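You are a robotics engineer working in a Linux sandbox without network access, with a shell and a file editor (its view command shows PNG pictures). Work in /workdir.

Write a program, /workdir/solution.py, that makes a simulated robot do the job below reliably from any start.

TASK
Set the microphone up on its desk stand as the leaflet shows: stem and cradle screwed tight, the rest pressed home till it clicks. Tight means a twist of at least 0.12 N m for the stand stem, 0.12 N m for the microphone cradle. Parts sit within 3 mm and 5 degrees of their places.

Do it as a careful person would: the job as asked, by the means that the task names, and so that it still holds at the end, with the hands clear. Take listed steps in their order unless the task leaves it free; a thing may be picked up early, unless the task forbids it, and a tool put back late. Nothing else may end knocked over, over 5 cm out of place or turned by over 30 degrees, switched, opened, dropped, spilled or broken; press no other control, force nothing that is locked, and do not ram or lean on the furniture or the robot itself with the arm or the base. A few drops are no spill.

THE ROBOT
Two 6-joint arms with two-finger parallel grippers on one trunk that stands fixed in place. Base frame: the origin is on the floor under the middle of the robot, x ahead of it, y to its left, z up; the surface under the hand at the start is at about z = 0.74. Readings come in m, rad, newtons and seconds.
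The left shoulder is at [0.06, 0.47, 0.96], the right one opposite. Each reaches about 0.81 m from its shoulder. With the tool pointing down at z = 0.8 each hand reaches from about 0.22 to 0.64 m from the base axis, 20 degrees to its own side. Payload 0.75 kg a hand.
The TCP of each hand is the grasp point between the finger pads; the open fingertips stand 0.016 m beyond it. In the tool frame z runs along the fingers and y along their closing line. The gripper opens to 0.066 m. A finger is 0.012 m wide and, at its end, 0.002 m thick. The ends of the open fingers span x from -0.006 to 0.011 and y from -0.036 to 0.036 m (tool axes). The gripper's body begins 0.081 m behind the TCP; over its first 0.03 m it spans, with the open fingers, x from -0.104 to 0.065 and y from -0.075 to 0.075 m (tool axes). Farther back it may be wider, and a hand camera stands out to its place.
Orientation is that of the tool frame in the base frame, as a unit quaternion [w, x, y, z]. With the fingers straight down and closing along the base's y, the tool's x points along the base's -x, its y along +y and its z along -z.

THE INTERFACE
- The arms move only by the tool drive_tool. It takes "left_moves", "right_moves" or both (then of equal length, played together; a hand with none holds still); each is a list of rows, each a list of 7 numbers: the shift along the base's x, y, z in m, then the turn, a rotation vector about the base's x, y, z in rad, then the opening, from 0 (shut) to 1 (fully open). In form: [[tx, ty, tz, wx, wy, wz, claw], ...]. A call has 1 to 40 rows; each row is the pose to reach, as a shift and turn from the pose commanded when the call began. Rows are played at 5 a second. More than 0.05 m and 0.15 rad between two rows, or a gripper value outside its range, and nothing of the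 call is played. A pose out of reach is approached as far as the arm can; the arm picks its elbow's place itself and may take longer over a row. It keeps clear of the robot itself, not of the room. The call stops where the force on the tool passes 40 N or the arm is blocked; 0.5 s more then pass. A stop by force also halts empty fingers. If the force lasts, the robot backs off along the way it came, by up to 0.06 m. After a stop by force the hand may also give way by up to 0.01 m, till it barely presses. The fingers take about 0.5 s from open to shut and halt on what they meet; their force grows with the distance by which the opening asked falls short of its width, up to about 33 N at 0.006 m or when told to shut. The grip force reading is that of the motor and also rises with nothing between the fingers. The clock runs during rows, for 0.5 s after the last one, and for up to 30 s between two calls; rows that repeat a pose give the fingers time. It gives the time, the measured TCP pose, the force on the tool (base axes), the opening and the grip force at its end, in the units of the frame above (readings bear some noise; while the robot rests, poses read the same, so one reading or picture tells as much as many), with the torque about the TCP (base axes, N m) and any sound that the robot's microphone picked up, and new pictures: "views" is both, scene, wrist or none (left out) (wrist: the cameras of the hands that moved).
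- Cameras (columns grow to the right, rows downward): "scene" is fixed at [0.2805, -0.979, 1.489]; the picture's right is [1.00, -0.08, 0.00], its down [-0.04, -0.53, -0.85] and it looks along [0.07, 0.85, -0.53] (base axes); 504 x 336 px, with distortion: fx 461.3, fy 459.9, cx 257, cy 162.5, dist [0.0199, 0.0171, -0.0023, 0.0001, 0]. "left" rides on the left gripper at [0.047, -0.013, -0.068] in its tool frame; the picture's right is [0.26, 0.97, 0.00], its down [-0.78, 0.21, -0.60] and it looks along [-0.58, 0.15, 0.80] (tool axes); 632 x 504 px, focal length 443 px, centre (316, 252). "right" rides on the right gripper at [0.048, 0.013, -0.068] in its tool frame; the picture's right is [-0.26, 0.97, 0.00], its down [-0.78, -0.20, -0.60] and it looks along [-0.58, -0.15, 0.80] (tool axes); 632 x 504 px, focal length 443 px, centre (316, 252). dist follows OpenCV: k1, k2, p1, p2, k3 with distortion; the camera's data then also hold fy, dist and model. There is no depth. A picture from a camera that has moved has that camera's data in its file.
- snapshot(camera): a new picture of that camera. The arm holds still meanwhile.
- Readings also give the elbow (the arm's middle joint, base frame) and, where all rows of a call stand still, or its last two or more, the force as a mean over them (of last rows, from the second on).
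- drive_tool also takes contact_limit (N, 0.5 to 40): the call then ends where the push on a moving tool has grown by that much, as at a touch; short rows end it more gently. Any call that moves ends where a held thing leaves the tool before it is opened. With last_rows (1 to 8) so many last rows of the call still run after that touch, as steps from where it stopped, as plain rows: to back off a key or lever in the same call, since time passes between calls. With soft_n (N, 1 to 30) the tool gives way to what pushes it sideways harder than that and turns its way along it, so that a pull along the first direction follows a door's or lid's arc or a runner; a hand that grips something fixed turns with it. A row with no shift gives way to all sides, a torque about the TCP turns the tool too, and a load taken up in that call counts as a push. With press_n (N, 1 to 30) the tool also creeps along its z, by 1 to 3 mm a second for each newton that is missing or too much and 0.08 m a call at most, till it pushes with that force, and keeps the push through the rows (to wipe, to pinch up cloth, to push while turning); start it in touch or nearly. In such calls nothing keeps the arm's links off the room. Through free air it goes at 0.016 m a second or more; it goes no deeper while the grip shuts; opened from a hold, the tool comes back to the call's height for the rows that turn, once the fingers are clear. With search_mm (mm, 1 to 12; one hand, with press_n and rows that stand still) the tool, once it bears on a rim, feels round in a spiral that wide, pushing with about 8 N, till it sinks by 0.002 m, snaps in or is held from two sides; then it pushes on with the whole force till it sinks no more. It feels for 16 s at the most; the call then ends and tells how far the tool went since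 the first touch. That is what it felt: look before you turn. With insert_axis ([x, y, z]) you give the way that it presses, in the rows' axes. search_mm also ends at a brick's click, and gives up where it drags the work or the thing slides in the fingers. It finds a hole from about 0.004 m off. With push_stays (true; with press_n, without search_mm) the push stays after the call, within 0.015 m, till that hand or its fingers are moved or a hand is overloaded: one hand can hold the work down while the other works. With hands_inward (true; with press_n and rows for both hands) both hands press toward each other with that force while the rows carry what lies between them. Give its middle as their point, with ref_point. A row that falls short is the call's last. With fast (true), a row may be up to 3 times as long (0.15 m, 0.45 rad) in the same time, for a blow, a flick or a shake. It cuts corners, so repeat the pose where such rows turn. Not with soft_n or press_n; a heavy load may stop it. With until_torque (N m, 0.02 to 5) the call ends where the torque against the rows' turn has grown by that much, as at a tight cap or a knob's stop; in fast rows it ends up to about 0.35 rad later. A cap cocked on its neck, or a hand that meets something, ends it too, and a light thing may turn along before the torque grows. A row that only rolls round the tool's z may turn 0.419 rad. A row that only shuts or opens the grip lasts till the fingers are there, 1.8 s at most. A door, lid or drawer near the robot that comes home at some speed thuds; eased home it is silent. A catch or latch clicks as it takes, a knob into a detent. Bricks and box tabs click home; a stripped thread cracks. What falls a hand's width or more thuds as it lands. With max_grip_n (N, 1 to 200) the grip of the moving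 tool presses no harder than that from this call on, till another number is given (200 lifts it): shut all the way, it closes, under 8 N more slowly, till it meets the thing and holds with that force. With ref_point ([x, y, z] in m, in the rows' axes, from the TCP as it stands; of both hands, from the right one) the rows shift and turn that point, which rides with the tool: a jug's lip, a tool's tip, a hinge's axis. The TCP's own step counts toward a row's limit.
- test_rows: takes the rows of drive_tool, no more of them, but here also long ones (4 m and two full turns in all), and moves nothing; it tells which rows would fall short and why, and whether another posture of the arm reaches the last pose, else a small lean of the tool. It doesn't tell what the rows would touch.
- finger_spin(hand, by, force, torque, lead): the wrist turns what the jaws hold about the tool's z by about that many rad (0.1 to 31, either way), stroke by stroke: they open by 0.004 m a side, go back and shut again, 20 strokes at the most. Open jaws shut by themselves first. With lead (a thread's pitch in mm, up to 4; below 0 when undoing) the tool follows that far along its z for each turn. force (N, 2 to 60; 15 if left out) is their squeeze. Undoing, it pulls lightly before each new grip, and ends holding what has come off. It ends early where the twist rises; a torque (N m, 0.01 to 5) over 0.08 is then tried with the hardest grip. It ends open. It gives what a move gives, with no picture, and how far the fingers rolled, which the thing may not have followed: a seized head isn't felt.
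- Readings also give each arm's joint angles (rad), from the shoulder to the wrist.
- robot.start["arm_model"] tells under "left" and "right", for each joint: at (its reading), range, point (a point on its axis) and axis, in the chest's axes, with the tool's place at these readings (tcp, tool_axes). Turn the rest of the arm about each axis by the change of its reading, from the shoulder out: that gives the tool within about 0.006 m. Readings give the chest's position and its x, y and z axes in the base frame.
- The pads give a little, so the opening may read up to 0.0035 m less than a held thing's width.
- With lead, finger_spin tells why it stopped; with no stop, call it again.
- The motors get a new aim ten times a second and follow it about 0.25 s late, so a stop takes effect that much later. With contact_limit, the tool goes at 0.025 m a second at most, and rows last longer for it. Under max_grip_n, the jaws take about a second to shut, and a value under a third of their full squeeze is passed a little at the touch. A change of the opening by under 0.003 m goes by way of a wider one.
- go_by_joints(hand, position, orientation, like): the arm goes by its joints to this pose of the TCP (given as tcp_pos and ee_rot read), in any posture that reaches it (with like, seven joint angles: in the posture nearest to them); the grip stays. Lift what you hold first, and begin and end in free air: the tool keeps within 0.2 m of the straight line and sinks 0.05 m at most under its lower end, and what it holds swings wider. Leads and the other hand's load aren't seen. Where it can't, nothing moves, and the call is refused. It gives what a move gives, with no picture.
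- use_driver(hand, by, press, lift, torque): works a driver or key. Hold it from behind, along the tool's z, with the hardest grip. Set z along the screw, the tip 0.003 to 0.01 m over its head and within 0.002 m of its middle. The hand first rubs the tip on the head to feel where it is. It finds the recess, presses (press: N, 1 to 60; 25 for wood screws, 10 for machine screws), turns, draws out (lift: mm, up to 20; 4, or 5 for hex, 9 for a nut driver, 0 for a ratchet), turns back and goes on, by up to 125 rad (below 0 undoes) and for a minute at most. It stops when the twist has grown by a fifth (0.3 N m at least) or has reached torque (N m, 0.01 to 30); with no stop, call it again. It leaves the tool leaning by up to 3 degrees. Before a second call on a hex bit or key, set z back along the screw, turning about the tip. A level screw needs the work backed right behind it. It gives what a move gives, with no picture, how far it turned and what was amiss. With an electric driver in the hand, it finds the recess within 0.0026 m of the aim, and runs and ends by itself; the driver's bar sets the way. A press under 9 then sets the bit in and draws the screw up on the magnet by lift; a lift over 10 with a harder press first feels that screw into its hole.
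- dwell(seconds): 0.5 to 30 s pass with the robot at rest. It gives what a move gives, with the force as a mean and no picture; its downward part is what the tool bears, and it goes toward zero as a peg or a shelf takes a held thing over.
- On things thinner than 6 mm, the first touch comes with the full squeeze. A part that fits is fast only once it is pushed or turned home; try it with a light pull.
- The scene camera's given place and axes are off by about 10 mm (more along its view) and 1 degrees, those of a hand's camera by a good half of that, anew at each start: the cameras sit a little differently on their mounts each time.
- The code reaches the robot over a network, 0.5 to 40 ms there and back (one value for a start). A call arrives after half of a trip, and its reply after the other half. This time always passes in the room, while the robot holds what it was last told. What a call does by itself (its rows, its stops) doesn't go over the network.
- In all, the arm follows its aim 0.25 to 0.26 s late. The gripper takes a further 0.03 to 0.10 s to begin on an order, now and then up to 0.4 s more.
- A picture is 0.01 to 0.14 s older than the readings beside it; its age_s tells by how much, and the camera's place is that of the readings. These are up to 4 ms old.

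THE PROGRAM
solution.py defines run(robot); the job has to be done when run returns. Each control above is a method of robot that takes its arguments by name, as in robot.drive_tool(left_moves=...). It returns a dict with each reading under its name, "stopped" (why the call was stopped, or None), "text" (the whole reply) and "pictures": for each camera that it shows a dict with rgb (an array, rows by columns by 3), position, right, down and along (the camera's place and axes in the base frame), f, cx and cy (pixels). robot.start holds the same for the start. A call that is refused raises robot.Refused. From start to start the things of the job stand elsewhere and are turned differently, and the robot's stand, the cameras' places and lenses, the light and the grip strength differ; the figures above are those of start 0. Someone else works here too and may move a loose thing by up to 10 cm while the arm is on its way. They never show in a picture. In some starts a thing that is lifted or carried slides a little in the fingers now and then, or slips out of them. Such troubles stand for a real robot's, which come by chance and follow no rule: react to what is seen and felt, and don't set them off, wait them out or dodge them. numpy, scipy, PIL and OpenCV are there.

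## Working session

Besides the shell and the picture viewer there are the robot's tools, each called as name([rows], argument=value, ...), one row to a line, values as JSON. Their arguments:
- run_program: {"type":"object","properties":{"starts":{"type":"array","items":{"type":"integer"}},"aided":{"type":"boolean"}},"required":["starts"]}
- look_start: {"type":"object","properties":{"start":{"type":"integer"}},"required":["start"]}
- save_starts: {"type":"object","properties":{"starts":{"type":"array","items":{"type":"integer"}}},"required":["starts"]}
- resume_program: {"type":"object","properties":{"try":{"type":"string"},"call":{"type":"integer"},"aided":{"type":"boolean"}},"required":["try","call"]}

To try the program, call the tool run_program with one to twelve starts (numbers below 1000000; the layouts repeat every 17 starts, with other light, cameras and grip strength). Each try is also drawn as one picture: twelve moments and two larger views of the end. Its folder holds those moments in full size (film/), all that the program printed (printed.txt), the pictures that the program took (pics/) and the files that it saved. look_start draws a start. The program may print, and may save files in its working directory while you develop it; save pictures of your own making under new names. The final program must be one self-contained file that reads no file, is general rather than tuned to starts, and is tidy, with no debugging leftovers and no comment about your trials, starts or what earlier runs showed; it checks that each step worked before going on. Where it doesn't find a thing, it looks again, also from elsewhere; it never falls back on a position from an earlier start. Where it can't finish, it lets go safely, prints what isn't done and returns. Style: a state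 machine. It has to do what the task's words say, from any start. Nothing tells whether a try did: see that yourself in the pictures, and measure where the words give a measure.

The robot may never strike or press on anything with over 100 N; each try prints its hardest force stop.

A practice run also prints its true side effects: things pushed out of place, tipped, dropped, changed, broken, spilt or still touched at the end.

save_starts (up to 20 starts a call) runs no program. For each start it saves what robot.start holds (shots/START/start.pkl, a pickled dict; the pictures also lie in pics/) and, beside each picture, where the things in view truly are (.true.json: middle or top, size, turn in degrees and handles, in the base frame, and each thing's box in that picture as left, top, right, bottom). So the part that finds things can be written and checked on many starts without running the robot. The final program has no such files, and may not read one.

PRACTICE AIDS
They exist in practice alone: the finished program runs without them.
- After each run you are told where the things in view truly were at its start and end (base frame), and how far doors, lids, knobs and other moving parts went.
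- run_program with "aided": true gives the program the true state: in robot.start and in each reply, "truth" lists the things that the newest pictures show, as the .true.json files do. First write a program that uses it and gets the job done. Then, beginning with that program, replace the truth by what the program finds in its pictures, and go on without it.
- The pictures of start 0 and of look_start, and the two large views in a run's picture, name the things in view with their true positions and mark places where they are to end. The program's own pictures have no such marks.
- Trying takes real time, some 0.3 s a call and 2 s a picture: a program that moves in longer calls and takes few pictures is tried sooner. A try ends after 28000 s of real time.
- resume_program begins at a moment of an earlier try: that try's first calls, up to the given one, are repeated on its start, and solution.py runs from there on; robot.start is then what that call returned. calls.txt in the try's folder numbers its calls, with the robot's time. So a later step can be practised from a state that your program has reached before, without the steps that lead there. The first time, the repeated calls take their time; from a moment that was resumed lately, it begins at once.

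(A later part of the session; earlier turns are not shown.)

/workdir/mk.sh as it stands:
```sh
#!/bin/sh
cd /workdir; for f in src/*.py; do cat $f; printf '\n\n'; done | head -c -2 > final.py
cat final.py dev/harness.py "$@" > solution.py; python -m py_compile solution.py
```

View /workdir/m1.png

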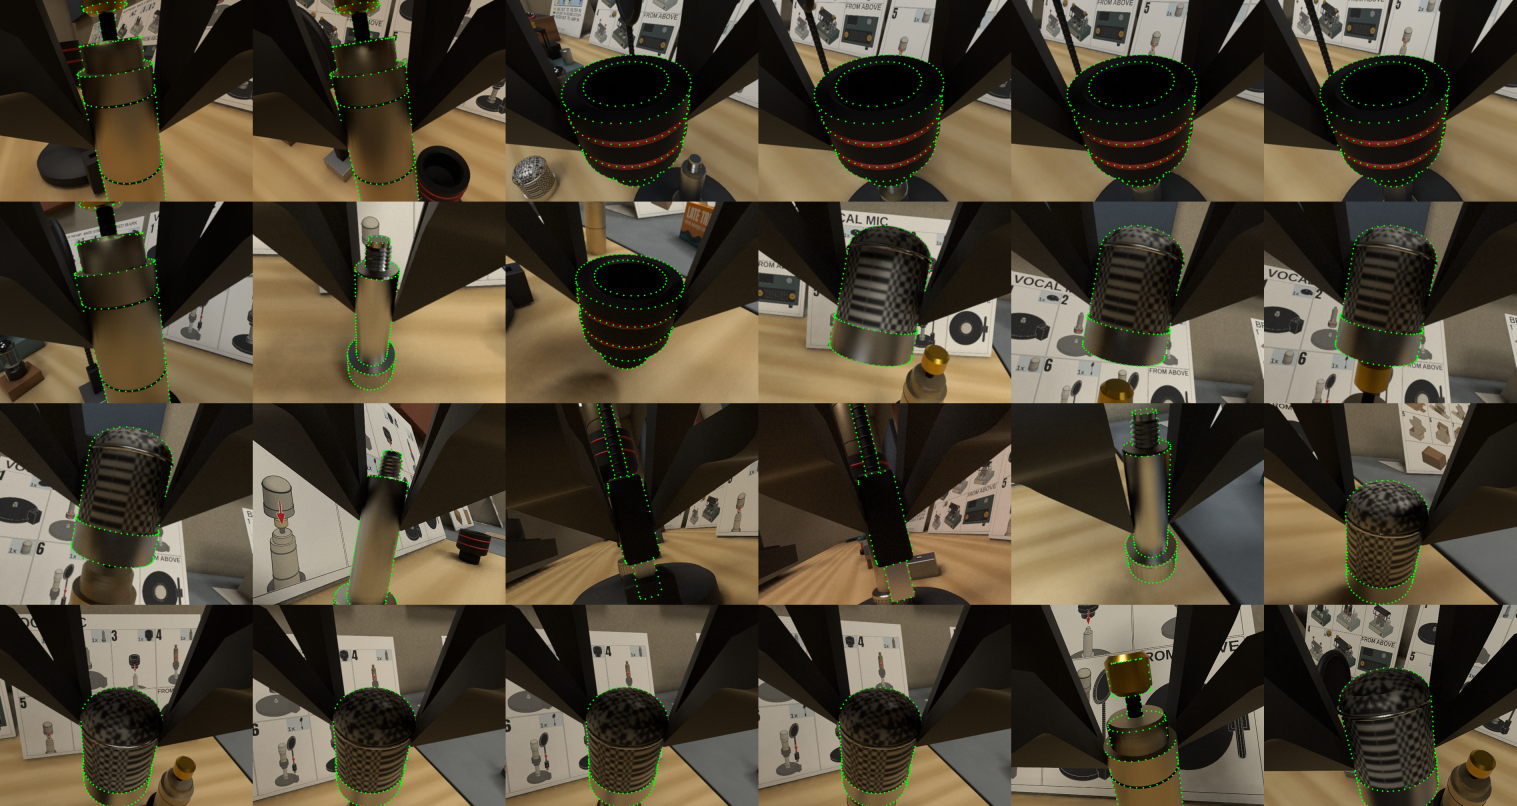

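```bash
cd /workdir && awk 'length>120' src/*.py; cp -r src bak/src_q; ./mk.sh; export OMP_NUM_THREADS=1 OPENBLAS_NUM_THREADS=1; timeout 560 python dev/fake.py 'range(17)' '[0]' 2>&1 | tail -25
```

```text
0 0 OK 565s cpu 11s free 6 at press body ['g', 'press', 'lower'] stroke l 2.9; hand_over shield
1 0 OK 532s cpu 10s free 6 at press body ['g', 'press', 'lower'] stroke l 2.9; hand_over shield
2 0 OK 516s cpu 9s free 6 at press body ['g', 'press', 'lower'] stroke l 2.9; hand_over shield
3 0 OK 551s cpu 9s free 6 at press body ['g', 'press', 'lower'] draw_base_near stem; stroke r 2.9; stroke r 2.4; hand_over shield
4 0 OK 538s cpu 9s free 6 at press body ['g', 'press', 'lower'] stroke r 2.9; hand_over shield
5 0 OK 547s cpu 9s free 4 at hand_over shield ['hand_over', 'reach_for', 'move'] stroke r 2.9; stroke r 2.6; hand_over shield
6 0 OK 569s cpu 9s free 6 at press body ['g', 'press', 'lower'] draw_base_near stem; stroke r 2.9; hand_over shield
7 0 OK 559s cpu 10s free 6 at press body ['g', 'press', 'lower'] draw_base_near stem; stroke r 2.9; hand_over shield
8 0 OK 539s cpu 10s free 6 at press body ['g', 'press', 'lower'] stroke l 2.9; hand_over shield
9 0 OK 568s cpu 9s free 3 at start_thread cradle ['run', 'g', 'start_thread'] stroke r 2.9; stroke r 1.4; hand_over shield
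10 0 OK 537s cpu 9s free 6 at start_thread stem ['run', 'g', 'start_thread'] stroke r 2.9; hand_over shield
11 0 OK 534s cpu 10s free 6 at press body ['g', 'press', 'lower'] stroke r 2.9; hand_over shield
12 0 OK 561s cpu 11s free 6 at press body ['g', 'press', 'lower'] stroke l 2.9; hand_over shield
13 0 OK 558s cpu 11s free 6 at press body ['g', 'press', 'lower'] stroke l 2.9; hand_over shield
14 0 OK 530s cpu 9s free 6 at press body ['g', 'press', 'lower'] stroke l 2.9; hand_over shield
15 0 OK 560s cpu 7s free 6 at press body ['g', 'press', 'lower'] draw_base_near stem; stroke r 2.9; hand_over shield
16 0 OK 572s cpu 10s free 3 at screw stem ['use', 'park', 'travel'] draw_base_near stem; stroke r 2.6; hand_over shield
```

run_program(starts=[82,83,84,85,86,87,88,89,90])

```text
start 82: the program ran to its end; ended at 849 s after 486 calls; force stops 0; side effects: none; picture: runs/057_start82/film.png
truly, at the start (base frame, m): stand stem middle [0.571, 0.233, 0.78], turned -68.0 degrees; microphone cradle middle [0.364, -0.009, 0.763], turned -68.0 degrees; microphone body middle [0.558, -0.108, 0.799], turned 34.0 degrees; mesh grille middle [0.59, 0.077, 0.766], turned -131.0 degrees; pop shield middle [0.426, 0.204, 0.869], turned -43.0 degrees; thumb nut middle [0.506, 0.613, 0.892], turned -90.0 degrees; valve guard middle [0.506, 0.545, 0.859], turned -90.0 degrees; scrap tray middle [0.52, 0.725, 0.754], turned -88.0 degrees; milky valve middle [0.506, 0.519, 0.828], turned -90.0 degrees; thumb nut middle [0.506, 0.477, 0.892], turned -90.0 degrees; brown mailer left inner wall middle [0.315, -0.323, 0.741], turned to 0.0 degrees (shut 90.0, open 0.0); stand base middle [0.49, 0.072, 0.758], turned -90.0 degrees; valve preamp middle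 [0.53, 0.545, 0.817], turned -90.0 degrees; brown mailer left wall top middle [0.315, -0.363, 0.741], turned to 0.0 degrees (shut 90.0, open 0.0); preamp gain knob middle [0.463, 0.481, 0.764], turned to -140.0 degrees (shut -140.0, open 140.0)
truly, at the end (base frame, m): stand stem middle [0.488, 0.083, 0.801], turned -87.0 degrees; microphone cradle middle [0.488, 0.083, 0.854], turned -23.0 degrees; microphone body middle [0.488, 0.083, 0.91], turned 83.0 degrees; mesh grille middle [0.488, 0.083, 0.962], turned -78.0 degrees; pop shield middle [0.486, 0.023, 0.882], turned -89.0 degrees; thumb nut middle [0.506, 0.477, 0.892], turned -90.0 degrees; valve guard middle [0.506, 0.545, 0.859], turned -90.0 degrees; thumb nut middle [0.506, 0.613, 0.892], turned -90.0 degrees; brown mailer middle [0.315, -0.53, 0.741], turned -90.0 degrees; milky valve middle [0.506, 0.519, 0.828], turned -90.0 degrees; brown mailer left outer wall middle [0.315, -0.404, 0.741], turned to -0.0 degrees (shut 90.0, open 0.0); brown mailer left wall top middle [0.315, -0.363, 0.741], turned to 0.0 degrees (shut 90.0, open 0.0); brown mailer back wall middle [0.409, -0.53, 0.741], turned to -0.0 degrees (shut 90.0, open 0.0); brown mailer left back ear middle [0.408, -0.42, 0.741], turned to 0.0 degrees (shut 90.0, open 0.0); preamp gain knob middle [0.463, 0.481, 0.764], turned to -140.0 degrees (shut -140.0, open 140.0); brown mailer left inner wall middle [0.315, -0.323, 0.741], turned to 0.0 degrees (shut 90.0, open 0.0)
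truly, parts that move: brown mailer left inner wall turns from 90 (shut) to 0 (open) degrees: 0 at the start, 0 to 0 on the way, 0 at the end; brown mailer left wall top turns from 90 (shut) to 0 (open) degrees: 0 at the start, 0 to 0 on the way, 0 at the end; preamp gain knob turns from -140 (shut) to 140 (open) degrees: -140 at the start, -140 to -140 on the way, -140 at the end; brown mailer left back ear turns from 90 (shut) to 0 (open) degrees: 0 at the start, 0 to 0 on the way, 0 at the end; brown mailer left outer wall turns from 90 (shut) to 0 (open) degrees: -0 at the start, -0 to -0 on the way, -0 at the end; brown mailer left lid wing turns from 90 (shut) to 0 (open) degrees: 0 at the start, 0 to 0 on the way, 0 at the end; brown mailer back wall turns from 90 (shut) to 0 (open) degrees: -0 at the start, -0 to -0 on the way, -0 at the end; brown mailer lid turns from 90 (shut) to 0 (open) degrees: -0 at the start, -0 to -0 on the way, -0 at the end
Trouble: the cradle is not where it was
The microphone is set up.
486 calls, cpu 114, 498 MB ['done', 'done', 'done', 'done', 'done']

start 83: the program ran to its end; ended at 830 s after 466 calls; force stops 0; side effects: none; picture: runs/057_start83/film.png
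truly, at the start (base frame, m): stand stem middle [0.411, 0.193, 0.78], turned -175.0 degrees; microphone cradle middle [0.62, -0.135, 0.763], turned 4.0 degrees; microphone body middle [0.353, -0.167, 0.799], turned 84.0 degrees; mesh grille middle [0.351, 0.084, 0.766], turned 113.0 degrees; pop shield middle [0.51, 0.17, 0.869], turned -35.0 degrees; new valve middle [0.5, 0.27, 0.791], turned -90.0 degrees; stand base middle [0.49, -0.028, 0.758], turned -90.0 degrees; thumb nut middle [0.506, 0.377, 0.892], turned -90.0 degrees; shield holder middle [0.51, 0.17, 0.752], turned -35.0 degrees; valve holder middle [0.5, 0.27, 0.751], turned -90.0 degrees; preamp gain knob middle [0.463, 0.381, 0.764], turned to -140.0 degrees (shut -140.0, open 140.0); valve guard middle [0.506, 0.445, 0.859], turned -90.0 degrees; cassette album middle [0.485, -0.385, 0.774], turned -22.0 degrees; brown mailer left inner wall middle [0.315, -0.423, 0.741], turned to 0.0 degrees (shut 90.0, open 0.0); valve middle [0.506, 0.471, 0.828], turned -90.0 degrees
truly, at the end (base frame, m): stand stem middle [0.459, -0.047, 0.801], turned 128.0 degrees; microphone cradle middle [0.459, -0.047, 0.854], turned 32.0 degrees; microphone body middle [0.459, -0.047, 0.91], turned 37.0 degrees; mesh grille middle [0.459, -0.047, 0.962], turned 76.0 degrees; pop shield middle [0.462, -0.107, 0.882], turned -88.0 degrees; thumb nut middle [0.506, 0.377, 0.892], turned -90.0 degrees; valve guard middle [0.506, 0.445, 0.859], turned -90.0 degrees; brown mailer left front ear middle [0.222, -0.52, 0.741], turned to -0.0 degrees (shut 90.0, open 0.0); brown mailer left wall top middle [0.315, -0.463, 0.741], turned to 0.0 degrees (shut 90.0, open 0.0); brown mailer left outer wall middle [0.315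, -0.504, 0.741], turned to -0.0 degrees (shut 90.0, open 0.0); brown mailer left inner wall middle [0.315, -0.423, 0.741], turned to 0.0 degrees (shut 90.0, open 0.0); brown mailer left back ear middle [0.408, -0.52, 0.741], turned to 0.0 degrees (shut 90.0, open 0.0); brown mailer front wall middle [0.221, -0.63, 0.741], turned to -0.0 degrees (shut 90.0, open 0.0); brown mailer middle [0.315, -0.63, 0.741], turned -90.0 degrees; cassette album middle [0.485, -0.385, 0.774], turned -22.0 degrees; brown mailer back wall middle [0.409, -0.63, 0.741], turned to -0.0 degrees (shut 90.0, open 0.0)
truly, parts that move: preamp gain knob turns from -140 (shut) to 140 (open) degrees: -140 at the start, -140 to -140 on the way, -140 at the end; brown mailer left inner wall turns from 90 (shut) to 0 (open) degrees: 0 at the start, 0 to 0 on the way, 0 at the end; brown mailer left outer wall turns from 90 (shut) to 0 (open) degrees: -0 at the start, -0 to -0 on the way, -0 at the end; brown mailer left lid wing turns from 90 (shut) to 0 (open) degrees: 0 at the start, 0 to 0 on the way, 0 at the end; brown mailer left front ear turns from 90 (shut) to 0 (open) degrees: -0 at the start, -0 to -0 on the way, -0 at the end; brown mailer back wall turns from 90 (shut) to 0 (open) degrees: -0 at the start, -0 to -0 on the way, -0 at the end; brown mailer front wall turns from 90 (shut) to 0 (open) degrees: -0 at the start, -0 to -0 on the way, -0 at the end; brown mailer left wall top turns from 90 (shut) to 0 (open) degrees: 0 at the start, 0 to 0 on the way, 0 at the end
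The microphone is set up.
466 calls, cpu 96, 501 MB ['done', 'done', 'done', 'done', 'done']

start 84: the program ran to its end; ended at 877 s after 507 calls; force stops 0; side effects: none; picture: runs/057_start84/film.png
truly, at the start (base frame, m): stand stem middle [0.376, 0.161, 0.78], turned -131.0 degrees; microphone cradle middle [0.429, -0.163, 0.763], turned -44.0 degrees; microphone body middle [0.593, -0.066, 0.799], turned -178.0 degrees; mesh grille middle [0.501, 0.185, 0.766], turned 65.0 degrees; pop shield middle [0.484, 0.084, 0.869], turned -76.0 degrees; new valve middle [0.45, 0.27, 0.791], turned -90.0 degrees; stand base middle [0.44, -0.028, 0.758], turned -90.0 degrees; thumb nut middle [0.456, 0.377, 0.892], turned -90.0 degrees; shield holder middle [0.484, 0.084, 0.752], turned -76.0 degrees; valve holder middle [0.45, 0.27, 0.751], turned -90.0 degrees; valve guard middle [0.456, 0.445, 0.859], turned -90.0 degrees; preamp gain knob middle [0.413, 0.381, 0.764], turned to -140.0 degrees (shut -140.0, open 140.0); cassette album middle [0.435, -0.385, 0.774], turned -22.0 degrees; valve middle [0.456, 0.471, 0.828], turned -90.0 degrees; valve preamp middle [0.48, 0.445, 0.817], turned -90.0 degrees
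truly, at the end (base frame, m): stand stem middle [0.433, -0.028, 0.801], turned -128.0 degrees; microphone cradle middle [0.433, -0.028, 0.854], turned -21.0 degrees; microphone body middle [0.433, -0.028, 0.91], turned -165.0 degrees; mesh grille middle [0.433, -0.028, 0.962], turned 4.0 degrees; pop shield middle [0.431, -0.088, 0.882], turned -91.0 degrees; valve guard middle [0.456, 0.445, 0.859], turned -90.0 degrees; thumb nut middle [0.456, 0.377, 0.892], turned -90.0 degrees; milky valve middle [0.456, 0.419, 0.828], turned -90.0 degrees; brown mailer left inner wall middle [0.265, -0.423, 0.741], turned to 0.0 degrees (shut 90.0, open 0.0); brown mailer left front ear middle [0.172, -0.52, 0.741], turned to -0.0 degrees (shut 90.0, open 0.0); brown mailer left back ear middle [0.358, -0.52, 0.741], turned to 0.0 degrees (shut 90.0, open 0.0); cassette album middle [0.435, -0.385, 0.774], turned -22.0 degrees; preamp gain knob middle [0.413, 0.381, 0.764], turned to -140.0 degrees (shut -140.0, open 140.0); valve preamp middle [0.48, 0.445, 0.817], turned -90.0 degrees; brown mailer front wall middle [0.171, -0.63, 0.741], turned to -0.0 degrees (shut 90.0, open 0.0); brown mailer left lid wing middle [0.451, -0.525, 0.741], turned to 0.0 degrees (shut 90.0, open 0.0)
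truly, parts that move: preamp gain knob turns from -140 (shut) to 140 (open) degrees: -140 at the start, -140 to -140 on the way, -140 at the end; brown mailer left lid wing turns from 90 (shut) to 0 (open) degrees: 0 at the start, 0 to 0 on the way, 0 at the end; brown mailer tuck flap turns from 90 (shut) to 0 (open) degrees: -0 at the start, -0 to -0 on the way, -0 at the end; brown mailer left inner wall turns from 90 (shut) to 0 (open) degrees: 0 at the start, 0 to 0 on the way, 0 at the end; brown mailer left wall top turns from 90 (shut) to 0 (open) degrees: 0 at the start, 0 to 0 on the way, 0 at the end; brown mailer left outer wall turns from 90 (shut) to 0 (open) degrees: -0 at the start, -0 to -0 on the way, -0 at the end; brown mailer left front ear turns from 90 (shut) to 0 (open) degrees: -0 at the start, -0 to -0 on the way, -0 at the end; brown mailer left back ear turns from 90 (shut) to 0 (open) degrees: 0 at the start, 0 to 0 on the way, 0 at the end
The microphone is set up.
507 calls, cpu 115, 494 MB ['done', 'done', 'done', 'done', 'done']

start 85: the program ran to its end; ended at 812 s after 464 calls; force stops 0; side effects: none; picture: runs/057_start85/film.png
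truly, at the start (base frame, m): stand stem middle [0.481, 0.239, 0.78], turned -10.0 degrees; microphone cradle middle [0.312, -0.148, 0.763], turned 145.0 degrees; microphone body middle [0.344, -0.064, 0.799], turned 163.0 degrees; mesh grille middle [0.54, 0.063, 0.766], turned -33.0 degrees; pop shield middle [0.413, 0.164, 0.869], turned -58.0 degrees; thumb nut middle [0.456, 0.427, 0.892], turned -90.0 degrees; new valve middle [0.45, 0.32, 0.791], turned -90.0 degrees; shield holder middle [0.413, 0.164, 0.752], turned -58.0 degrees; valve holder middle [0.45, 0.32, 0.751], turned -90.0 degrees; valve guard middle [0.456, 0.495, 0.859], turned -90.0 degrees; milky valve middle [0.456, 0.469, 0.828], turned -90.0 degrees; stand base middle [0.44, 0.022, 0.758], turned -90.0 degrees; preamp gain knob middle [0.413, 0.431, 0.764], turned to -140.0 degrees (shut -140.0, open 140.0); thumb nut middle [0.456, 0.563, 0.892], turned -90.0 degrees; valve preamp middle [0.48, 0.495, 0.817], turned -90.0 degrees; cassette album middle [0.435, -0.335, 0.774], turned -22.0 degrees
truly, at the end (base frame, m): stand stem middle [0.436, 0.036, 0.801], turned 122.0 degrees; microphone cradle middle [0.436, 0.036, 0.854], turned -171.0 degrees; microphone body middle [0.436, 0.036, 0.91], turned -172.0 degrees; mesh grille middle [0.436, 0.036, 0.962], turned 21.0 degrees; pop shield middle [0.435, -0.024, 0.882], turned -91.0 degrees; thumb nut middle [0.456, 0.427, 0.892], turned -90.0 degrees; thumb nut middle [0.456, 0.563, 0.892], turned -90.0 degrees; valve guard middle [0.456, 0.495, 0.859], turned -90.0 degrees; milky valve middle [0.456, 0.469, 0.828], turned -90.0 degrees; brown mailer left outer wall middle [0.265, -0.454, 0.741], turned to -0.0 degrees (shut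 90.0, open 0.0); brown mailer left wall top middle [0.265, -0.413, 0.741], turned to 0.0 degrees (shut 90.0, open 0.0); preamp gain knob middle [0.413, 0.431, 0.764], turned to -140.0 degrees (shut -140.0, open 140.0); brown mailer left back ear middle [0.358, -0.47, 0.741], turned to 0.0 degrees (shut 90.0, open 0.0); brown mailer left inner wall middle [0.265, -0.373, 0.741], turned to 0.0 degrees (shut 90.0, open 0.0); brown mailer back wall middle [0.359, -0.58, 0.741], turned to -0.0 degrees (shut 90.0, open 0.0); new valve middle [0.45, 0.32, 0.791], turned -90.0 degrees
truly, parts that move: preamp gain knob turns from -140 (shut) to 140 (open) degrees: -140 at the start, -140 to -140 on the way, -140 at the end; brown mailer left lid wing turns from 90 (shut) to 0 (open) degrees: 0 at the start, 0 to 0 on the way, 0 at the end; brown mailer left back ear turns from 90 (shut) to 0 (open) degrees: 0 at the start, 0 to 0 on the way, 0 at the end; brown mailer lid turns from 90 (shut) to 0 (open) degrees: -0 at the start, -0 to -0 on the way, -0 at the end; brown mailer tuck flap turns from 90 (shut) to 0 (open) degrees: -0 at the start, -0 to -0 on the way, -0 at the end; brown mailer left inner wall turns from 90 (shut) to 0 (open) degrees: 0 at the start, 0 to 0 on the way, 0 at the end; brown mailer left front ear turns from 90 (shut) to 0 (open) degrees: -0 at the start, -0 to -0 on the way, -0 at the end; brown mailer left outer wall turns from 90 (shut) to 0 (open) degrees: -0 at the start, -0 to -0 on the way, -0 at the end
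The microphone is set up.
464 calls, cpu 98, 501 MB ['done', 'done', 'done', 'done', 'done']

start 86: the program ran to its end; ended at 774 s after 450 calls; force stops 0; side effects: none; picture: runs/057_start86/film.png
truly, at the start (base frame, m): stand stem middle [0.409, 0.164, 0.78], turned 84.0 degrees; microphone cradle middle [0.286, 0.028, 0.763], turned 50.0 degrees; microphone body middle [0.293, -0.108, 0.799], turned 72.0 degrees; mesh grille middle [0.528, 0.168, 0.766], turned 5.0 degrees; pop shield middle [0.578, 0.093, 0.869], turned -68.0 degrees; new valve middle [0.45, 0.32, 0.791], turned -90.0 degrees; stand base middle [0.44, 0.022, 0.758], turned -90.0 degrees; valve guard middle [0.456, 0.495, 0.859], turned -90.0 degrees; valve holder middle [0.45, 0.32, 0.751], turned -90.0 degrees; milky valve middle [0.456, 0.469, 0.828], turned -90.0 degrees; cassette album middle [0.435, -0.335, 0.774], turned -22.0 degrees; preamp gain knob middle [0.413, 0.431, 0.764], turned to -140.0 degrees (shut -140.0, open 140.0); valve middle [0.456, 0.521, 0.828], turned -90.0 degrees; brown mailer left inner wall middle [0.265, -0.373, 0.741], turned to 0.0 degrees (shut 90.0, open 0.0); valve preamp middle [0.48, 0.495, 0.817], turned -90.0 degrees; shield holder middle [0.578, 0.093, 0.752], turned -68.0 degrees
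truly, at the end (base frame, m): stand stem middle [0.438, 0.034, 0.801], turned 90.0 degrees; microphone cradle middle [0.438, 0.034, 0.854], turned 66.0 degrees; microphone body middle [0.438, 0.034, 0.91], turned 107.0 degrees; mesh grille middle [0.438, 0.034, 0.962], turned -46.0 degrees; pop shield middle [0.439, -0.026, 0.882], turned -89.0 degrees; thumb nut middle [0.456, 0.427, 0.892], turned -90.0 degrees; thumb nut middle [0.456, 0.563, 0.892], turned -90.0 degrees; valve guard middle [0.456, 0.495, 0.859], turned -90.0 degrees; milky valve middle [0.456, 0.469, 0.828], turned -90.0 degrees; valve middle [0.456, 0.521, 0.828], turned -90.0 degrees; brown mailer left outer wall middle [0.265, -0.454, 0.741], turned to -0.0 degrees (shut 90.0, open 0.0); brown mailer left wall top middle [0.265, -0.413, 0.741], turned to 0.0 degrees (shut 90.0, open 0.0); brown mailer left back ear middle [0.358, -0.47, 0.741], turned to 0.0 degrees (shut 90.0, open 0.0); brown mailer left inner wall middle [0.265, -0.373, 0.741], turned to 0.0 degrees (shut 90.0, open 0.0); brown mailer back wall middle [0.359, -0.58, 0.741], turned to -0.0 degrees (shut 90.0, open 0.0); cassette album middle [0.435, -0.335, 0.774], turned -22.0 degrees
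truly, parts that move: preamp gain knob turns from -140 (shut) to 140 (open) degrees: -140 at the start, -140 to -140 on the way, -140 at the end; brown mailer left inner wall turns from 90 (shut) to 0 (open) degrees: 0 at the start, 0 to 0 on the way, 0 at the end; brown mailer left lid wing turns from 90 (shut) to 0 (open) degrees: 0 at the start, 0 to 0 on the way, 0 at the end; brown mailer tuck flap turns from 90 (shut) to 0 (open) degrees: -0 at the start, -0 to -0 on the way, -0 at the end; brown mailer left outer wall turns from 90 (shut) to 0 (open) degrees: -0 at the start, -0 to -0 on the way, -0 at the end; brown mailer left back ear turns from 90 (shut) to 0 (open) degrees: 0 at the start, 0 to 0 on the way, 0 at the end; brown mailer back wall turns from 90 (shut) to 0 (open) degrees: -0 at the start, -0 to -0 on the way, -0 at the end; brown mailer left front ear turns from 90 (shut) to 0 (open) degrees: -0 at the start, -0 to -0 on the way, -0 at the end
The microphone is set up.
450 calls, cpu 98, 501 MB ['done', 'done', 'done', 'done', 'done']

start 87: the program ran to its end; ended at 840 s after 483 calls; force stops 0; side effects: none; picture: runs/057_start87/film.png
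truly, at the start (base frame, m): stand stem middle [0.596, 0.161, 0.78], turned 35.0 degrees; microphone cradle middle [0.308, 0.058, 0.763], turned 142.0 degrees; microphone body middle [0.382, 0.07, 0.799], turned 178.0 degrees; mesh grille middle [0.361, -0.081, 0.766], turned -131.0 degrees; pop shield middle [0.439, 0.202, 0.869], turned -48.0 degrees; thumb nut middle [0.506, 0.477, 0.892], turned -90.0 degrees; new valve middle [0.5, 0.37, 0.791], turned -90.0 degrees; shield holder middle [0.439, 0.202, 0.752], turned -48.0 degrees; valve holder middle [0.5, 0.37, 0.751], turned -90.0 degrees; valve guard middle [0.506, 0.545, 0.859], turned -90.0 degrees; milky valve middle [0.506, 0.519, 0.828], turned -90.0 degrees; stand base middle [0.49, 0.072, 0.758], turned -90.0 degrees; preamp gain knob middle [0.463, 0.481, 0.764], turned to -140.0 degrees (shut -140.0, open 140.0); cassette album middle [0.485, -0.285, 0.774], turned -22.0 degrees; valve middle [0.506, 0.571, 0.828], turned -90.0 degrees; thumb nut middle [0.506, 0.613, 0.892], turned -90.0 degrees
truly, at the end (base frame, m): stand stem middle [0.484, 0.085, 0.801], turned 59.0 degrees; microphone cradle middle [0.484, 0.085, 0.854], turned 121.0 degrees; microphone body middle [0.484, 0.085, 0.91], turned -168.0 degrees; mesh grille middle [0.484, 0.085, 0.962], turned -131.0 degrees; pop shield middle [0.483, 0.025, 0.882], turned -91.0 degrees; thumb nut middle [0.506, 0.477, 0.892], turned -90.0 degrees; valve guard middle [0.506, 0.545, 0.859], turned -90.0 degrees; thumb nut middle [0.506, 0.613, 0.892], turned -90.0 degrees; brown mailer front wall middle [0.222, -0.53, 0.741], turned to -0.0 degrees (shut 90.0, open 0.0); milky valve middle [0.506, 0.519, 0.828], turned -90.0 degrees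; brown mailer left front ear middle [0.223, -0.42, 0.741], turned to -0.0 degrees (shut 90.0, open 0.0); brown mailer middle [0.315, -0.53, 0.741], turned -90.0 degrees; brown mailer left outer wall middle [0.315, -0.404, 0.741], turned to -0.0 degrees (shut 90.0, open 0.0); valve middle [0.506, 0.571, 0.828], turned -90.0 degrees; brown mailer left wall top middle [0.315, -0.363, 0.741], turned to 0.0 degrees (shut 90.0, open 0.0); preamp gain knob middle [0.463, 0.481, 0.764], turned to -140.0 degrees (shut -140.0, open 140.0)
truly, parts that move: preamp gain knob turns from -140 (shut) to 140 (open) degrees: -140 at the start, -140 to -140 on the way, -140 at the end; brown mailer left inner wall turns from 90 (shut) to 0 (open) degrees: 0 at the start, 0 to 0 on the way, 0 at the end; brown mailer left lid wing turns from 90 (shut) to 0 (open) degrees: 0 at the start, 0 to 0 on the way, 0 at the end; brown mailer left back ear turns from 90 (shut) to 0 (open) degrees: 0 at the start, 0 to 0 on the way, 0 at the end; brown mailer lid turns from 90 (shut) to 0 (open) degrees: -0 at the start, -0 to -0 on the way, -0 at the end; brown mailer back wall turns from 90 (shut) to 0 (open) degrees: -0 at the start, -0 to -0 on the way, -0 at the end; brown mailer tuck flap turns from 90 (shut) to 0 (open) degrees: -0 at the start, -0 to -0 on the way, -0 at the end; brown mailer left outer wall turns from 90 (shut) to 0 (open) degrees: -0 at the start, -0 to -0 on the way, -0 at the end
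Trouble: the cradle is not where it was
The microphone is set up.
483 calls, cpu 112, 499 MB ['done', 'done', 'done', 'done', 'done']

start 88: the program ran to its end; ended at 818 s after 493 calls; force stops 0; side effects: none; picture: runs/057_start88/film.png
truly, at the start (base frame, m): stand stem middle [0.464, -0.267, 0.78], turned -80.0 degrees; microphone cradle middle [0.386, -0.007, 0.763], turned 41.0 degrees; microphone body middle [0.394, -0.177, 0.799], turned 175.0 degrees; mesh grille middle [0.548, 0.103, 0.766], turned -54.0 degrees; pop shield middle [0.598, 0.024, 0.869], turned -68.0 degrees; thumb nut middle [0.506, 0.327, 0.892], turned -90.0 degrees; new valve middle [0.5, 0.22, 0.791], turned -90.0 degrees; stand base middle [0.49, -0.078, 0.758], turned -90.0 degrees; valve holder middle [0.5, 0.22, 0.751], turned -90.0 degrees; valve guard middle [0.506, 0.395, 0.859], turned -90.0 degrees; preamp gain knob middle [0.463, 0.331, 0.764], turned to -140.0 degrees (shut -140.0, open 140.0); milky valve middle [0.506, 0.369, 0.828], turned -90.0 degrees
truly, at the end (base frame, m): stand stem middle [0.477, -0.078, 0.801], turned -28.0 degrees; microphone cradle middle [0.477, -0.078, 0.854], turned 33.0 degrees; microphone body middle [0.477, -0.078, 0.91], turned 137.0 degrees; mesh grille middle [0.477, -0.078, 0.962], turned -112.0 degrees; pop shield middle [0.479, -0.137, 0.882], turned -88.0 degrees; thumb nut middle [0.506, 0.463, 0.892], turned -90.0 degrees; valve guard middle [0.506, 0.395, 0.859], turned -90.0 degrees; brown mailer left inner wall middle [0.315, -0.473, 0.741], turned to 0.0 degrees (shut 90.0, open 0.0); cassette album middle [0.485, -0.435, 0.774], turned -22.0 degrees; brown mailer left back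 ear middle [0.408, -0.57, 0.741], turned to 0.0 degrees (shut 90.0, open 0.0); valve preamp middle [0.53, 0.395, 0.817], turned -90.0 degrees; brown mailer back wall middle [0.409, -0.68, 0.741], turned to -0.0 degrees (shut 90.0, open 0.0)
truly, parts that move: preamp gain knob turns from -140 (shut) to 140 (open) degrees: -140 at the start, -140 to -140 on the way, -140 at the end; brown mailer left inner wall turns from 90 (shut) to 0 (open) degrees: 0 at the start, 0 to 0 on the way, 0 at the end; brown mailer left wall top turns from 90 (shut) to 0 (open) degrees: 0 at the start, 0 to 0 on the way, 0 at the end; brown mailer left back ear turns from 90 (shut) to 0 (open) degrees: 0 at the start, 0 to 0 on the way, 0 at the end; brown mailer left outer wall turns from 90 (shut) to 0 (open) degrees: -0 at the start, -0 to -0 on the way, -0 at the end; brown mailer left lid wing turns from 90 (shut) to 0 (open) degrees: 0 at the start, 0 to 0 on the way, 0 at the end; brown mailer lid turns from 90 (shut) to 0 (open) degrees: -0 at the start, -0 to -0 on the way, -0 at the end; brown mailer tuck flap turns from 90 (shut) to 0 (open) degrees: -0 at the start, -0 to -0 on the way, -0 at the end
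The microphone is set up.
493 calls, cpu 100, 493 MB ['done', 'done', 'done', 'done', 'done']

start 89: the program ran to its end; ended at 881 s after 520 calls; force stops 0; side effects: none; picture: runs/057_start89/film.png
truly, at the start (base frame, m): stand stem middle [0.406, -0.258, 0.78], turned -138.0 degrees; microphone cradle middle [0.308, -0.127, 0.763], turned 148.0 degrees; microphone body middle [0.538, -0.263, 0.799], turned -134.0 degrees; mesh grille middle [0.396, -0.02, 0.766], turned 164.0 degrees; pop shield middle [0.504, 0.045, 0.869], turned -33.0 degrees; thumb nut middle [0.456, 0.277, 0.892], turned -90.0 degrees; new valve middle [0.45, 0.17, 0.791], turned -90.0 degrees; stand base middle [0.44, -0.128, 0.758], turned -90.0 degrees; cassette album middle [0.435, -0.485, 0.774], turned -22.0 degrees; valve holder middle [0.45, 0.17, 0.751], turned -90.0 degrees; valve guard middle [0.456, 0.345, 0.859], turned -90.0 degrees; shield holder middle [0.504, 0.045, 0.752], turned -33.0 degrees; milky valve middle [0.456, 0.319, 0.828], turned -90.0 degrees; preamp gain knob middle [0.413, 0.281, 0.764], turned to -140.0 degrees (shut -140.0, open 140.0); brown mailer left inner wall middle [0.265, -0.523, 0.741], turned to 0.0 degrees (shut 90.0, open 0.0); thumb nut middle [0.456, 0.413, 0.892], turned -90.0 degrees
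truly, at the end (base frame, m): stand stem middle [0.434, -0.124, 0.801], turned -123.0 degrees; microphone cradle middle [0.434, -0.124, 0.854], turned 137.0 degrees; microphone body middle [0.434, -0.124, 0.91], turned -91.0 degrees; mesh grille middle [0.434, -0.124, 0.962], turned -152.0 degrees; pop shield middle [0.433, -0.184, 0.882], turned -92.0 degrees; thumb nut middle [0.456, 0.413, 0.892], turned -90.0 degrees; valve guard middle [0.456, 0.345, 0.859], turned -90.0 degrees; thumb nut middle [0.456, 0.277, 0.892], turned -90.0 degrees; valve middle [0.456, 0.371, 0.828], turned -90.0 degrees; brown mailer left inner wall middle [0.265, -0.523, 0.741], turned to 0.0 degrees (shut 90.0, open 0.0); milky valve middle [0.456, 0.319, 0.828], turned -90.0 degrees; cassette album middle [0.435, -0.485, 0.774], turned -22.0 degrees; brown mailer left outer wall middle [0.265, -0.604, 0.741], turned to -0.0 degrees (shut 90.0, open 0.0); brown mailer left back ear middle [0.358, -0.62, 0.741], turned to 0.0 degrees (shut 90.0, open 0.0); scrap tray middle [0.47, 0.525, 0.754], turned -88.0 degrees; preamp gain knob middle [0.413, 0.281, 0.764], turned to -140.0 degrees (shut -140.0, open 140.0)
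truly, parts that move: preamp gain knob turns from -140 (shut) to 140 (open) degrees: -140 at the start, -140 to -140 on the way, -140 at the end; brown mailer left inner wall turns from 90 (shut) to 0 (open) degrees: 0 at the start, 0 to 0 on the way, 0 at the end; brown mailer left lid wing turns from 90 (shut) to 0 (open) degrees: 0 at the start, 0 to 0 on the way, 0 at the end; brown mailer left outer wall turns from 90 (shut) to 0 (open) degrees: -0 at the start, -0 to -0 on the way, -0 at the end; brown mailer lid turns from 90 (shut) to 0 (open) degrees: -0 at the start, -0 to -0 on the way, -0 at the end; brown mailer tuck flap turns from 90 (shut) to 0 (open) degrees: -0 at the start, -0 to -0 on the way, -0 at the end; brown mailer back wall turns from 90 (shut) to 0 (open) degrees: -0 at the start, -0 to -0 on the way, -0 at the end; brown mailer left wall top turns from 90 (shut) to 0 (open) degrees: 0 at the start, 0 to 0 on the way, 0 at the end
Trouble: the grille has slid in the fingers
The microphone is set up.
520 calls, cpu 107, 501 MB ['done', 'done', 'done', 'done', 'done']

start 90: the program ran to its end; ended at 779 s after 432 calls; force stops 0; side effects: none; picture: runs/057_start90/film.png
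truly, at the start (base frame, m): stand stem middle [0.496, -0.011, 0.78], turned -37.0 degrees; microphone cradle middle [0.575, -0.226, 0.763], turned 5.0 degrees; microphone body middle [0.328, -0.008, 0.799], turned -114.0 degrees; mesh grille middle [0.3, -0.227, 0.766], turned 59.0 degrees; pop shield middle [0.579, -0.044, 0.869], turned -56.0 degrees; new valve middle [0.45, 0.17, 0.791], turned -90.0 degrees; stand base middle [0.44, -0.128, 0.758], turned -90.0 degrees; valve holder middle [0.45, 0.17, 0.751], turned -90.0 degrees; valve guard middle [0.456, 0.345, 0.859], turned -90.0 degrees; cassette album middle [0.435, -0.485, 0.774], turned -22.0 degrees; preamp gain knob middle [0.413, 0.281, 0.764], turned to -140.0 degrees (shut -140.0, open 140.0); valve middle [0.456, 0.371, 0.828], turned -90.0 degrees; brown mailer left inner wall middle [0.265, -0.523, 0.741], turned to 0.0 degrees (shut 90.0, open 0.0)
truly, at the end (base frame, m): stand stem middle [0.441, -0.121, 0.801], turned -58.0 degrees; microphone cradle middle [0.441, -0.121, 0.854], turned 24.0 degrees; microphone body middle [0.441, -0.121, 0.91], turned -160.0 degrees; mesh grille middle [0.441, -0.121, 0.962], turned -19.0 degrees; pop shield middle [0.439, -0.181, 0.882], turned -90.0 degrees; thumb nut middle [0.456, 0.413, 0.892], turned -90.0 degrees; valve guard middle [0.456, 0.345, 0.859], turned -90.0 degrees; brown mailer left inner wall middle [0.265, -0.523, 0.741], turned to 0.0 degrees (shut 90.0, open 0.0); milky valve middle [0.456, 0.319, 0.828], turned -90.0 degrees; brown mailer left wall top middle [0.265, -0.563, 0.741], turned to 0.0 degrees (shut 90.0, open 0.0); cassette album middle [0.435, -0.485, 0.774], turned -22.0 degrees; brown mailer left outer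 wall middle [0.265, -0.604, 0.741], turned to -0.0 degrees (shut 90.0, open 0.0); preamp gain knob middle [0.413, 0.281, 0.764], turned to -140.0 degrees (shut -140.0, open 140.0); valve preamp middle [0.48, 0.345, 0.817], turned -90.0 degrees; brown mailer left lid wing middle [0.451, -0.625, 0.741], turned to 0.0 degrees (shut 90.0, open 0.0)
truly, parts that move: preamp gain knob turns from -140 (shut) to 140 (open) degrees: -140 at the start, -140 to -140 on the way, -140 at the end; brown mailer left inner wall turns from 90 (shut) to 0 (open) degrees: 0 at the start, 0 to 0 on the way, 0 at the end; brown mailer left lid wing turns from 90 (shut) to 0 (open) degrees: 0 at the start, 0 to 0 on the way, 0 at the end; brown mailer lid turns from 90 (shut) to 0 (open) degrees: -0 at the start, -0 to -0 on the way, -0 at the end; brown mailer left wall top turns from 90 (shut) to 0 (open) degrees: 0 at the start, 0 to 0 on the way, 0 at the end; brown mailer left outer wall turns from 90 (shut) to 0 (open) degrees: -0 at the start, -0 to -0 on the way, -0 at the end; brown mailer left back ear turns from 90 (shut) to 0 (open) degrees: 0 at the start, 0 to 0 on the way, 0 at the end
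The microphone is set up.
432 calls, cpu 90, 495 MB ['done', 'done', 'done', 'done', 'done']
```

```bash
cd /workdir && for s in 82 83 84 85 86 87 88 89 90; do echo "== $s: $(grep -c -E 'snap|click' runs/057_start$s/log.txt) clicks; $(grep -E '^  !' runs/057_start$s/log.txt | grep -v -i -E 'snap|click' | sed 's/  ! [0-9]* //' | cut -c1-60 | sort | uniq -c | tr '\n' ';')"; grep -E 'CHECK' runs/057_start$s/log.txt | tr '\n' ' '; echo; done; grep -n -A42 "pick grille" runs/057_start89/log.txt | cut -c1-170 | head -70
```

```text
== 82: 3 clicks;       1 stopped in row 12 (left hand): the torque grew by the amount;      1 stopped in row 15 (left hand): the torque grew by the amount;
  CHECK stem [-0.1  0.1 -0.3] lean 0.2   CHECK cradle [0.1 0.  0. ] lean 0.1   CHECK body [ 0.   0.  -0.5] lean 0.2   CHECK grille [ 0.  -0.1 -0.2] lean 0.0   CHECK shield [ 0.1 -0.3  0.2] lean 0.2 
== 83: 3 clicks;       1 stopped in row 12 (right hand): the torque grew by the amoun;      1 stopped in row 15 (right hand): the torque grew by the amoun;
  CHECK stem [ 0.3 -0.1 -0.3] lean 0.0   CHECK cradle [ 0.3  0.1 -0.3] lean 0.1   CHECK body [ 0.1 -0.1 -0.5] lean 0.1   CHECK grille [ 0.2 -0.  -0.2] lean 0.1   CHECK shield [-0.1  0.4 -0. ] lean 0.1 
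== 84: 3 clicks;       1 stopped in row 19 (right hand): the torque grew by the amoun;      1 stopped in row 3 (right hand): the torque grew by the amount;
  CHECK stem [-0.4 -0.1 -1. ] lean 0.1   CHECK cradle [-0.1 -0.1 -0.2] lean 0.1   CHECK body [ 0.3 -0.2 -0.4] lean 0.1   CHECK grille [-0.1  0.  -0.3] lean 0.0   CHECK shield [-0.1 -0.1  0.2] lean 0.0 
== 85: 3 clicks;       1 stopped in row 13 (left hand): the torque grew by the amount;      1 stopped in row 15 (left hand): the torque grew by the amount;
  CHECK stem [-0.1  0.1 -0.6] lean 0.1   CHECK cradle [0.  0.  0.1] lean 0.1   CHECK body [-0.6 -0.5 -0.2] lean 0.1   CHECK grille [-0.2  0.2 -0.8] lean 0.1   CHECK shield [0.  0.  0.4] lean 0.0 
== 86: 3 clicks;       1 stopped in row 12 (left hand): the torque grew by the amount;      1 stopped in row 15 (left hand): the torque grew by the amount;
  CHECK stem [ 0.3  0.3 -0.7] lean 0.1   CHECK cradle [-0.3 -0.2  0.2] lean 0.1   CHECK body [-0.  -0.2 -0.3] lean 0.1   CHECK grille [-0.2  0.1 -0.3] lean 0.1   CHECK shield [-0.1  0.1  0.3] lean 0.1 
== 87: 3 clicks;       1 stopped in row 13 (left hand): the torque grew by the amount;      1 stopped in row 16 (left hand): the torque grew by the amount;      1 stopped in row 22 (left hand): the torque grew by the amount;
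  CHECK stem [-0.1  0.2 -0.4] lean 0.1   CHECK cradle [-0.1 -0.1  0.1] lean 0.1   CHECK body [-0.2 -0.3 -0.3] lean 0.1   CHECK grille [-0.2 -0.1 -0.2] lean 0.1   CHECK shield [0.1 0.1 0.1] lean 0.0 
== 88: 3 clicks;       1 stopped in row 13 (right hand): the torque grew by the amoun;      1 stopped in row 5 (right hand): the torque grew by the amount;
  CHECK stem [ 0.   0.2 -0.5] lean 0.0   CHECK cradle [ 0.  -0.1  0.1] lean 0.1   CHECK body [ 0.1 -0.1 -0.5] lean 0.0   CHECK grille [-0.1 -0.1 -0.3] lean 0.1   CHECK shield [0.  0.2 0.2] lean 0.1 
== 89: 3 clicks;       1 stopped in row 13 (right hand): the torque grew by the amoun;      1 stopped in row 16 (right hand): the torque grew by the amoun;      1 stopped in row 3 (right hand): the torque grew by the amount;
  CHECK stem [ 0.1 -0.  -0.1] lean 0.1   CHECK cradle [-0.2 -0.   0. ] lean 0.0   CHECK body [ 0.1 -0.1 -0.5] lean 0.1   CHECK grille [ 0.3 -0.3 -0.1] lean 0.1   CHECK shield [ 0.2 -0.   0.3] lean 0.0 
== 90: 3 clicks;       1 stopped in row 18 (right hand): the torque grew by the amoun;      1 stopped in row 3 (right hand): the torque grew by the amount;
  CHECK stem [-0.1  0.1 -0.5] lean 0.2   CHECK cradle [-0.2  0.2  0.1] lean 0.0   CHECK body [-0.1 -0.1 -0.6] lean 0.1   CHECK grille [ 0.  -0.2 -0.3] lean 0.1   CHECK shield [-0.4 -0.2  0.3] lean 0.1 
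213:== 370 t642 pick grille right
214-  v66 c373 r grille q0.52/120 d[ 0.5 -0.2  0.2][0. 0. 0.]
215-  shows grille 1 0.51 [ 0.398 -0.015  0.74 ] 0.0
216-  v67 c376 r grille q0.45/118 d[-0.4 -0.4 -0.1][0. 0. 0.]
217-     grip w0.0348
218-  v68 c380 r grille q0.48/111 d[-0.7 -0.  -0. ][0.1 0.  0. ]
219-== 380 t657 carry grille right
220-  v69 c385 r base q0.48/134 d[ 0.1 -0.1 -0.2][0.1 0.  0. ] grille q0.42/108 d[  2.8   0.9 -13.6][ 0.6 -0.8  0. ] off[-30.9 -21.5  32.8] l19.2
221-  v70 c389 r grille q0.52/107 d[ 0.1  0.1 -0.1][ 0.2 -0.1  0. ] base None off[ 0.3 -0.8 50.9] l0.4
222-== 389 t670 enter grille right
223-  TROUBLE the grille has slid in the fingers
224-== 389 t670 recover grille right
225-     grip w0.0350
226-== 393 t676 carry grille right
227-== 393 t676 put_down grille right
228-     follow F0.2 Fz 2.7 off[ -35.8 -162.5 -151. ]
229-     follow F0.2 Fz 2.4 off[ -35.1 -162.4 -156.9]
230-     follow F0.2 Fz 2.8 off[ -34.4 -163.2 -162.4]
231-     follow F0.2 Fz 2.8 off[ -35.9 -161.6 -165.9]
232-     follow F0.2 Fz 2.3 off[ -34.5 -162.9 -171.3]
233-     follow F0.2 Fz 3.0 off[ -35.9 -161.1 -175.2]
234-     follow F0.2 Fz 2.2 off[ -35.1 -162.8 -180. ]
235-     follow F0.2 Fz 2.0 off[ -34.4 -163.4 -185.7]
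236-     follow F0.2 Fz 2.1 off[ -34.2 -163.4 -191.2]
237-     follow F0.2 Fz 5.7 off[ -34.8 -163.1 -195.4]
238-     follow F0.2 Fz 10.7 off[ -37.3 -163.3 -196.3]
239-     follow F2.2 Fz 15.6 off[ -37.5 -163.1 -196.4]
240:== 416 t712 pick grille right
241-  v73 c419 r grille q0.53/120 d[0.2 1.  0.1][0. 0. 0.]
242-  shows grille 1 0.53 [ 0.273 -0.078  0.74 ] 0.0
243-  v74 c422 r grille q0.52/116 d[-0.1 -0.   0.4][0. 0. 0.]
244-     grip w0.0360
245-  v75 c426 r grille q0.47/117 d[-1.  -1.2 -0.4][0.1 0.  0. ]
246-== 426 t724 carry grille right
247-  v76 c431 r base q0.51/120 d[0.1 0.1 0.1][0. 0. 0.] grille q0.41/116 d[ 0. -0. -0.][-0.2 -0.1  0. ] off[-26.9 -35.7  47.4] l15.8
248-  v77 c434 r grille q0.50/117 d[ 0.1  0.  -0.2][0.2 0.2 0. ] base None off[-1.2 -0.9 50.1] l0.6
249-== 434 t736 enter grille right
250-  v78 c436 r grille q0.48/117 d[0. 0. 0.][0.1 0.  0. ] base None off[-0.8 -0.4 38.2] l0.2
251-     follow F0.2 Fz 3.9 off[ 0.1 -1.  34.1]
252-     follow F0.2 Fz 3.0 off[-0.7 -0.4 33.3]
253-     follow F2.2 Fz 2.1 off[ 0.7 -2.7 27. ]
254-     follow F0.2 Fz 3.9 off[ 0.7 -1.  23.8]
255-     follow F0.2 Fz 3.8 off[ 0.8 -1.2 21.2]
256-  v79 c442 r grille q0.47/116 d[ 0.  0. -0.][0.2 0.  0. ] base None off[ 0.7 -1.2 21.1] l0.2
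257-== 442 t745 press grille right
258-     follow F0.2 Fz 3.0 off[ 1.3 -1.9 17.6]
259-     follow F0.2 Fz 4.0 off[ 1.4 -1.9 14.4]
260-     follow F0.2 Fz 3.9 off[ 1.3 -1.7 11. ]
261-     follow F0.2 Fz 3.1 off[ 0.8 -1.4  8.6]
262-     follow F0.2 Fz 4.9 off[ 0.6 -0.9  7.6]
263-     follow F2.2 Fz 3.1 off[ 1.2 -0.8  3.4]
264-     follow F0.2 Fz 4.2 off[ 0.9 -0.5  0.2]
265-  ! 450 None snap
266-     follow F0.2 Fz 6.4 off[ 0.1  0.3 -0.3]
267-== 454 t761 check grille right
268-  v80 c458 r base q0.55/592 d[ 0.2  0.  -0. ][ 0.   0.  -0.1]
269-  v80 c458 r grille q0.61/116 d[-0.1  0.2 -0.3][0.1 0.  0. ]
270-  shows grille 2 0.58 [ 0.436 -0.118  0.937] 0.0
271-  shows shield 2 0.49 [0.506 0.052 0.74 ] 0.0
272-  CHECK grille [ 0.3 -0.3 -0.1] lean 0.1
273-== 458 t769 pick shield right
274-  v82 c462 l shield q0.73/117 d[-0.5  0.7  0.3][ 0.2 -0.1  0.1]
275-  shows shield 1 0.49 [0.506 0.053 0.74 ] 0.0
276-  v83 c465 l shield q0.70/79 d[-0.6 -0.  -0.1][0.  0.  0.1]
277-     grip w0.0058
278-  v84 c472 l shield q0.74/40 d[0.4 0.2 0.3][-0.4 -0.2  0. ]
279-== 472 t792 carry shield left
280-== 472 t792 hand_over shield left
281-  v85 c478 l shield q0.74/39 d[0.1 0.4 0.1][0.2 0.  0. ]
282-  v86 c482 r shield q0.55/131 d[ 0.3 -0.4 -1.1][-0.3  0.1 -1.3]
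```

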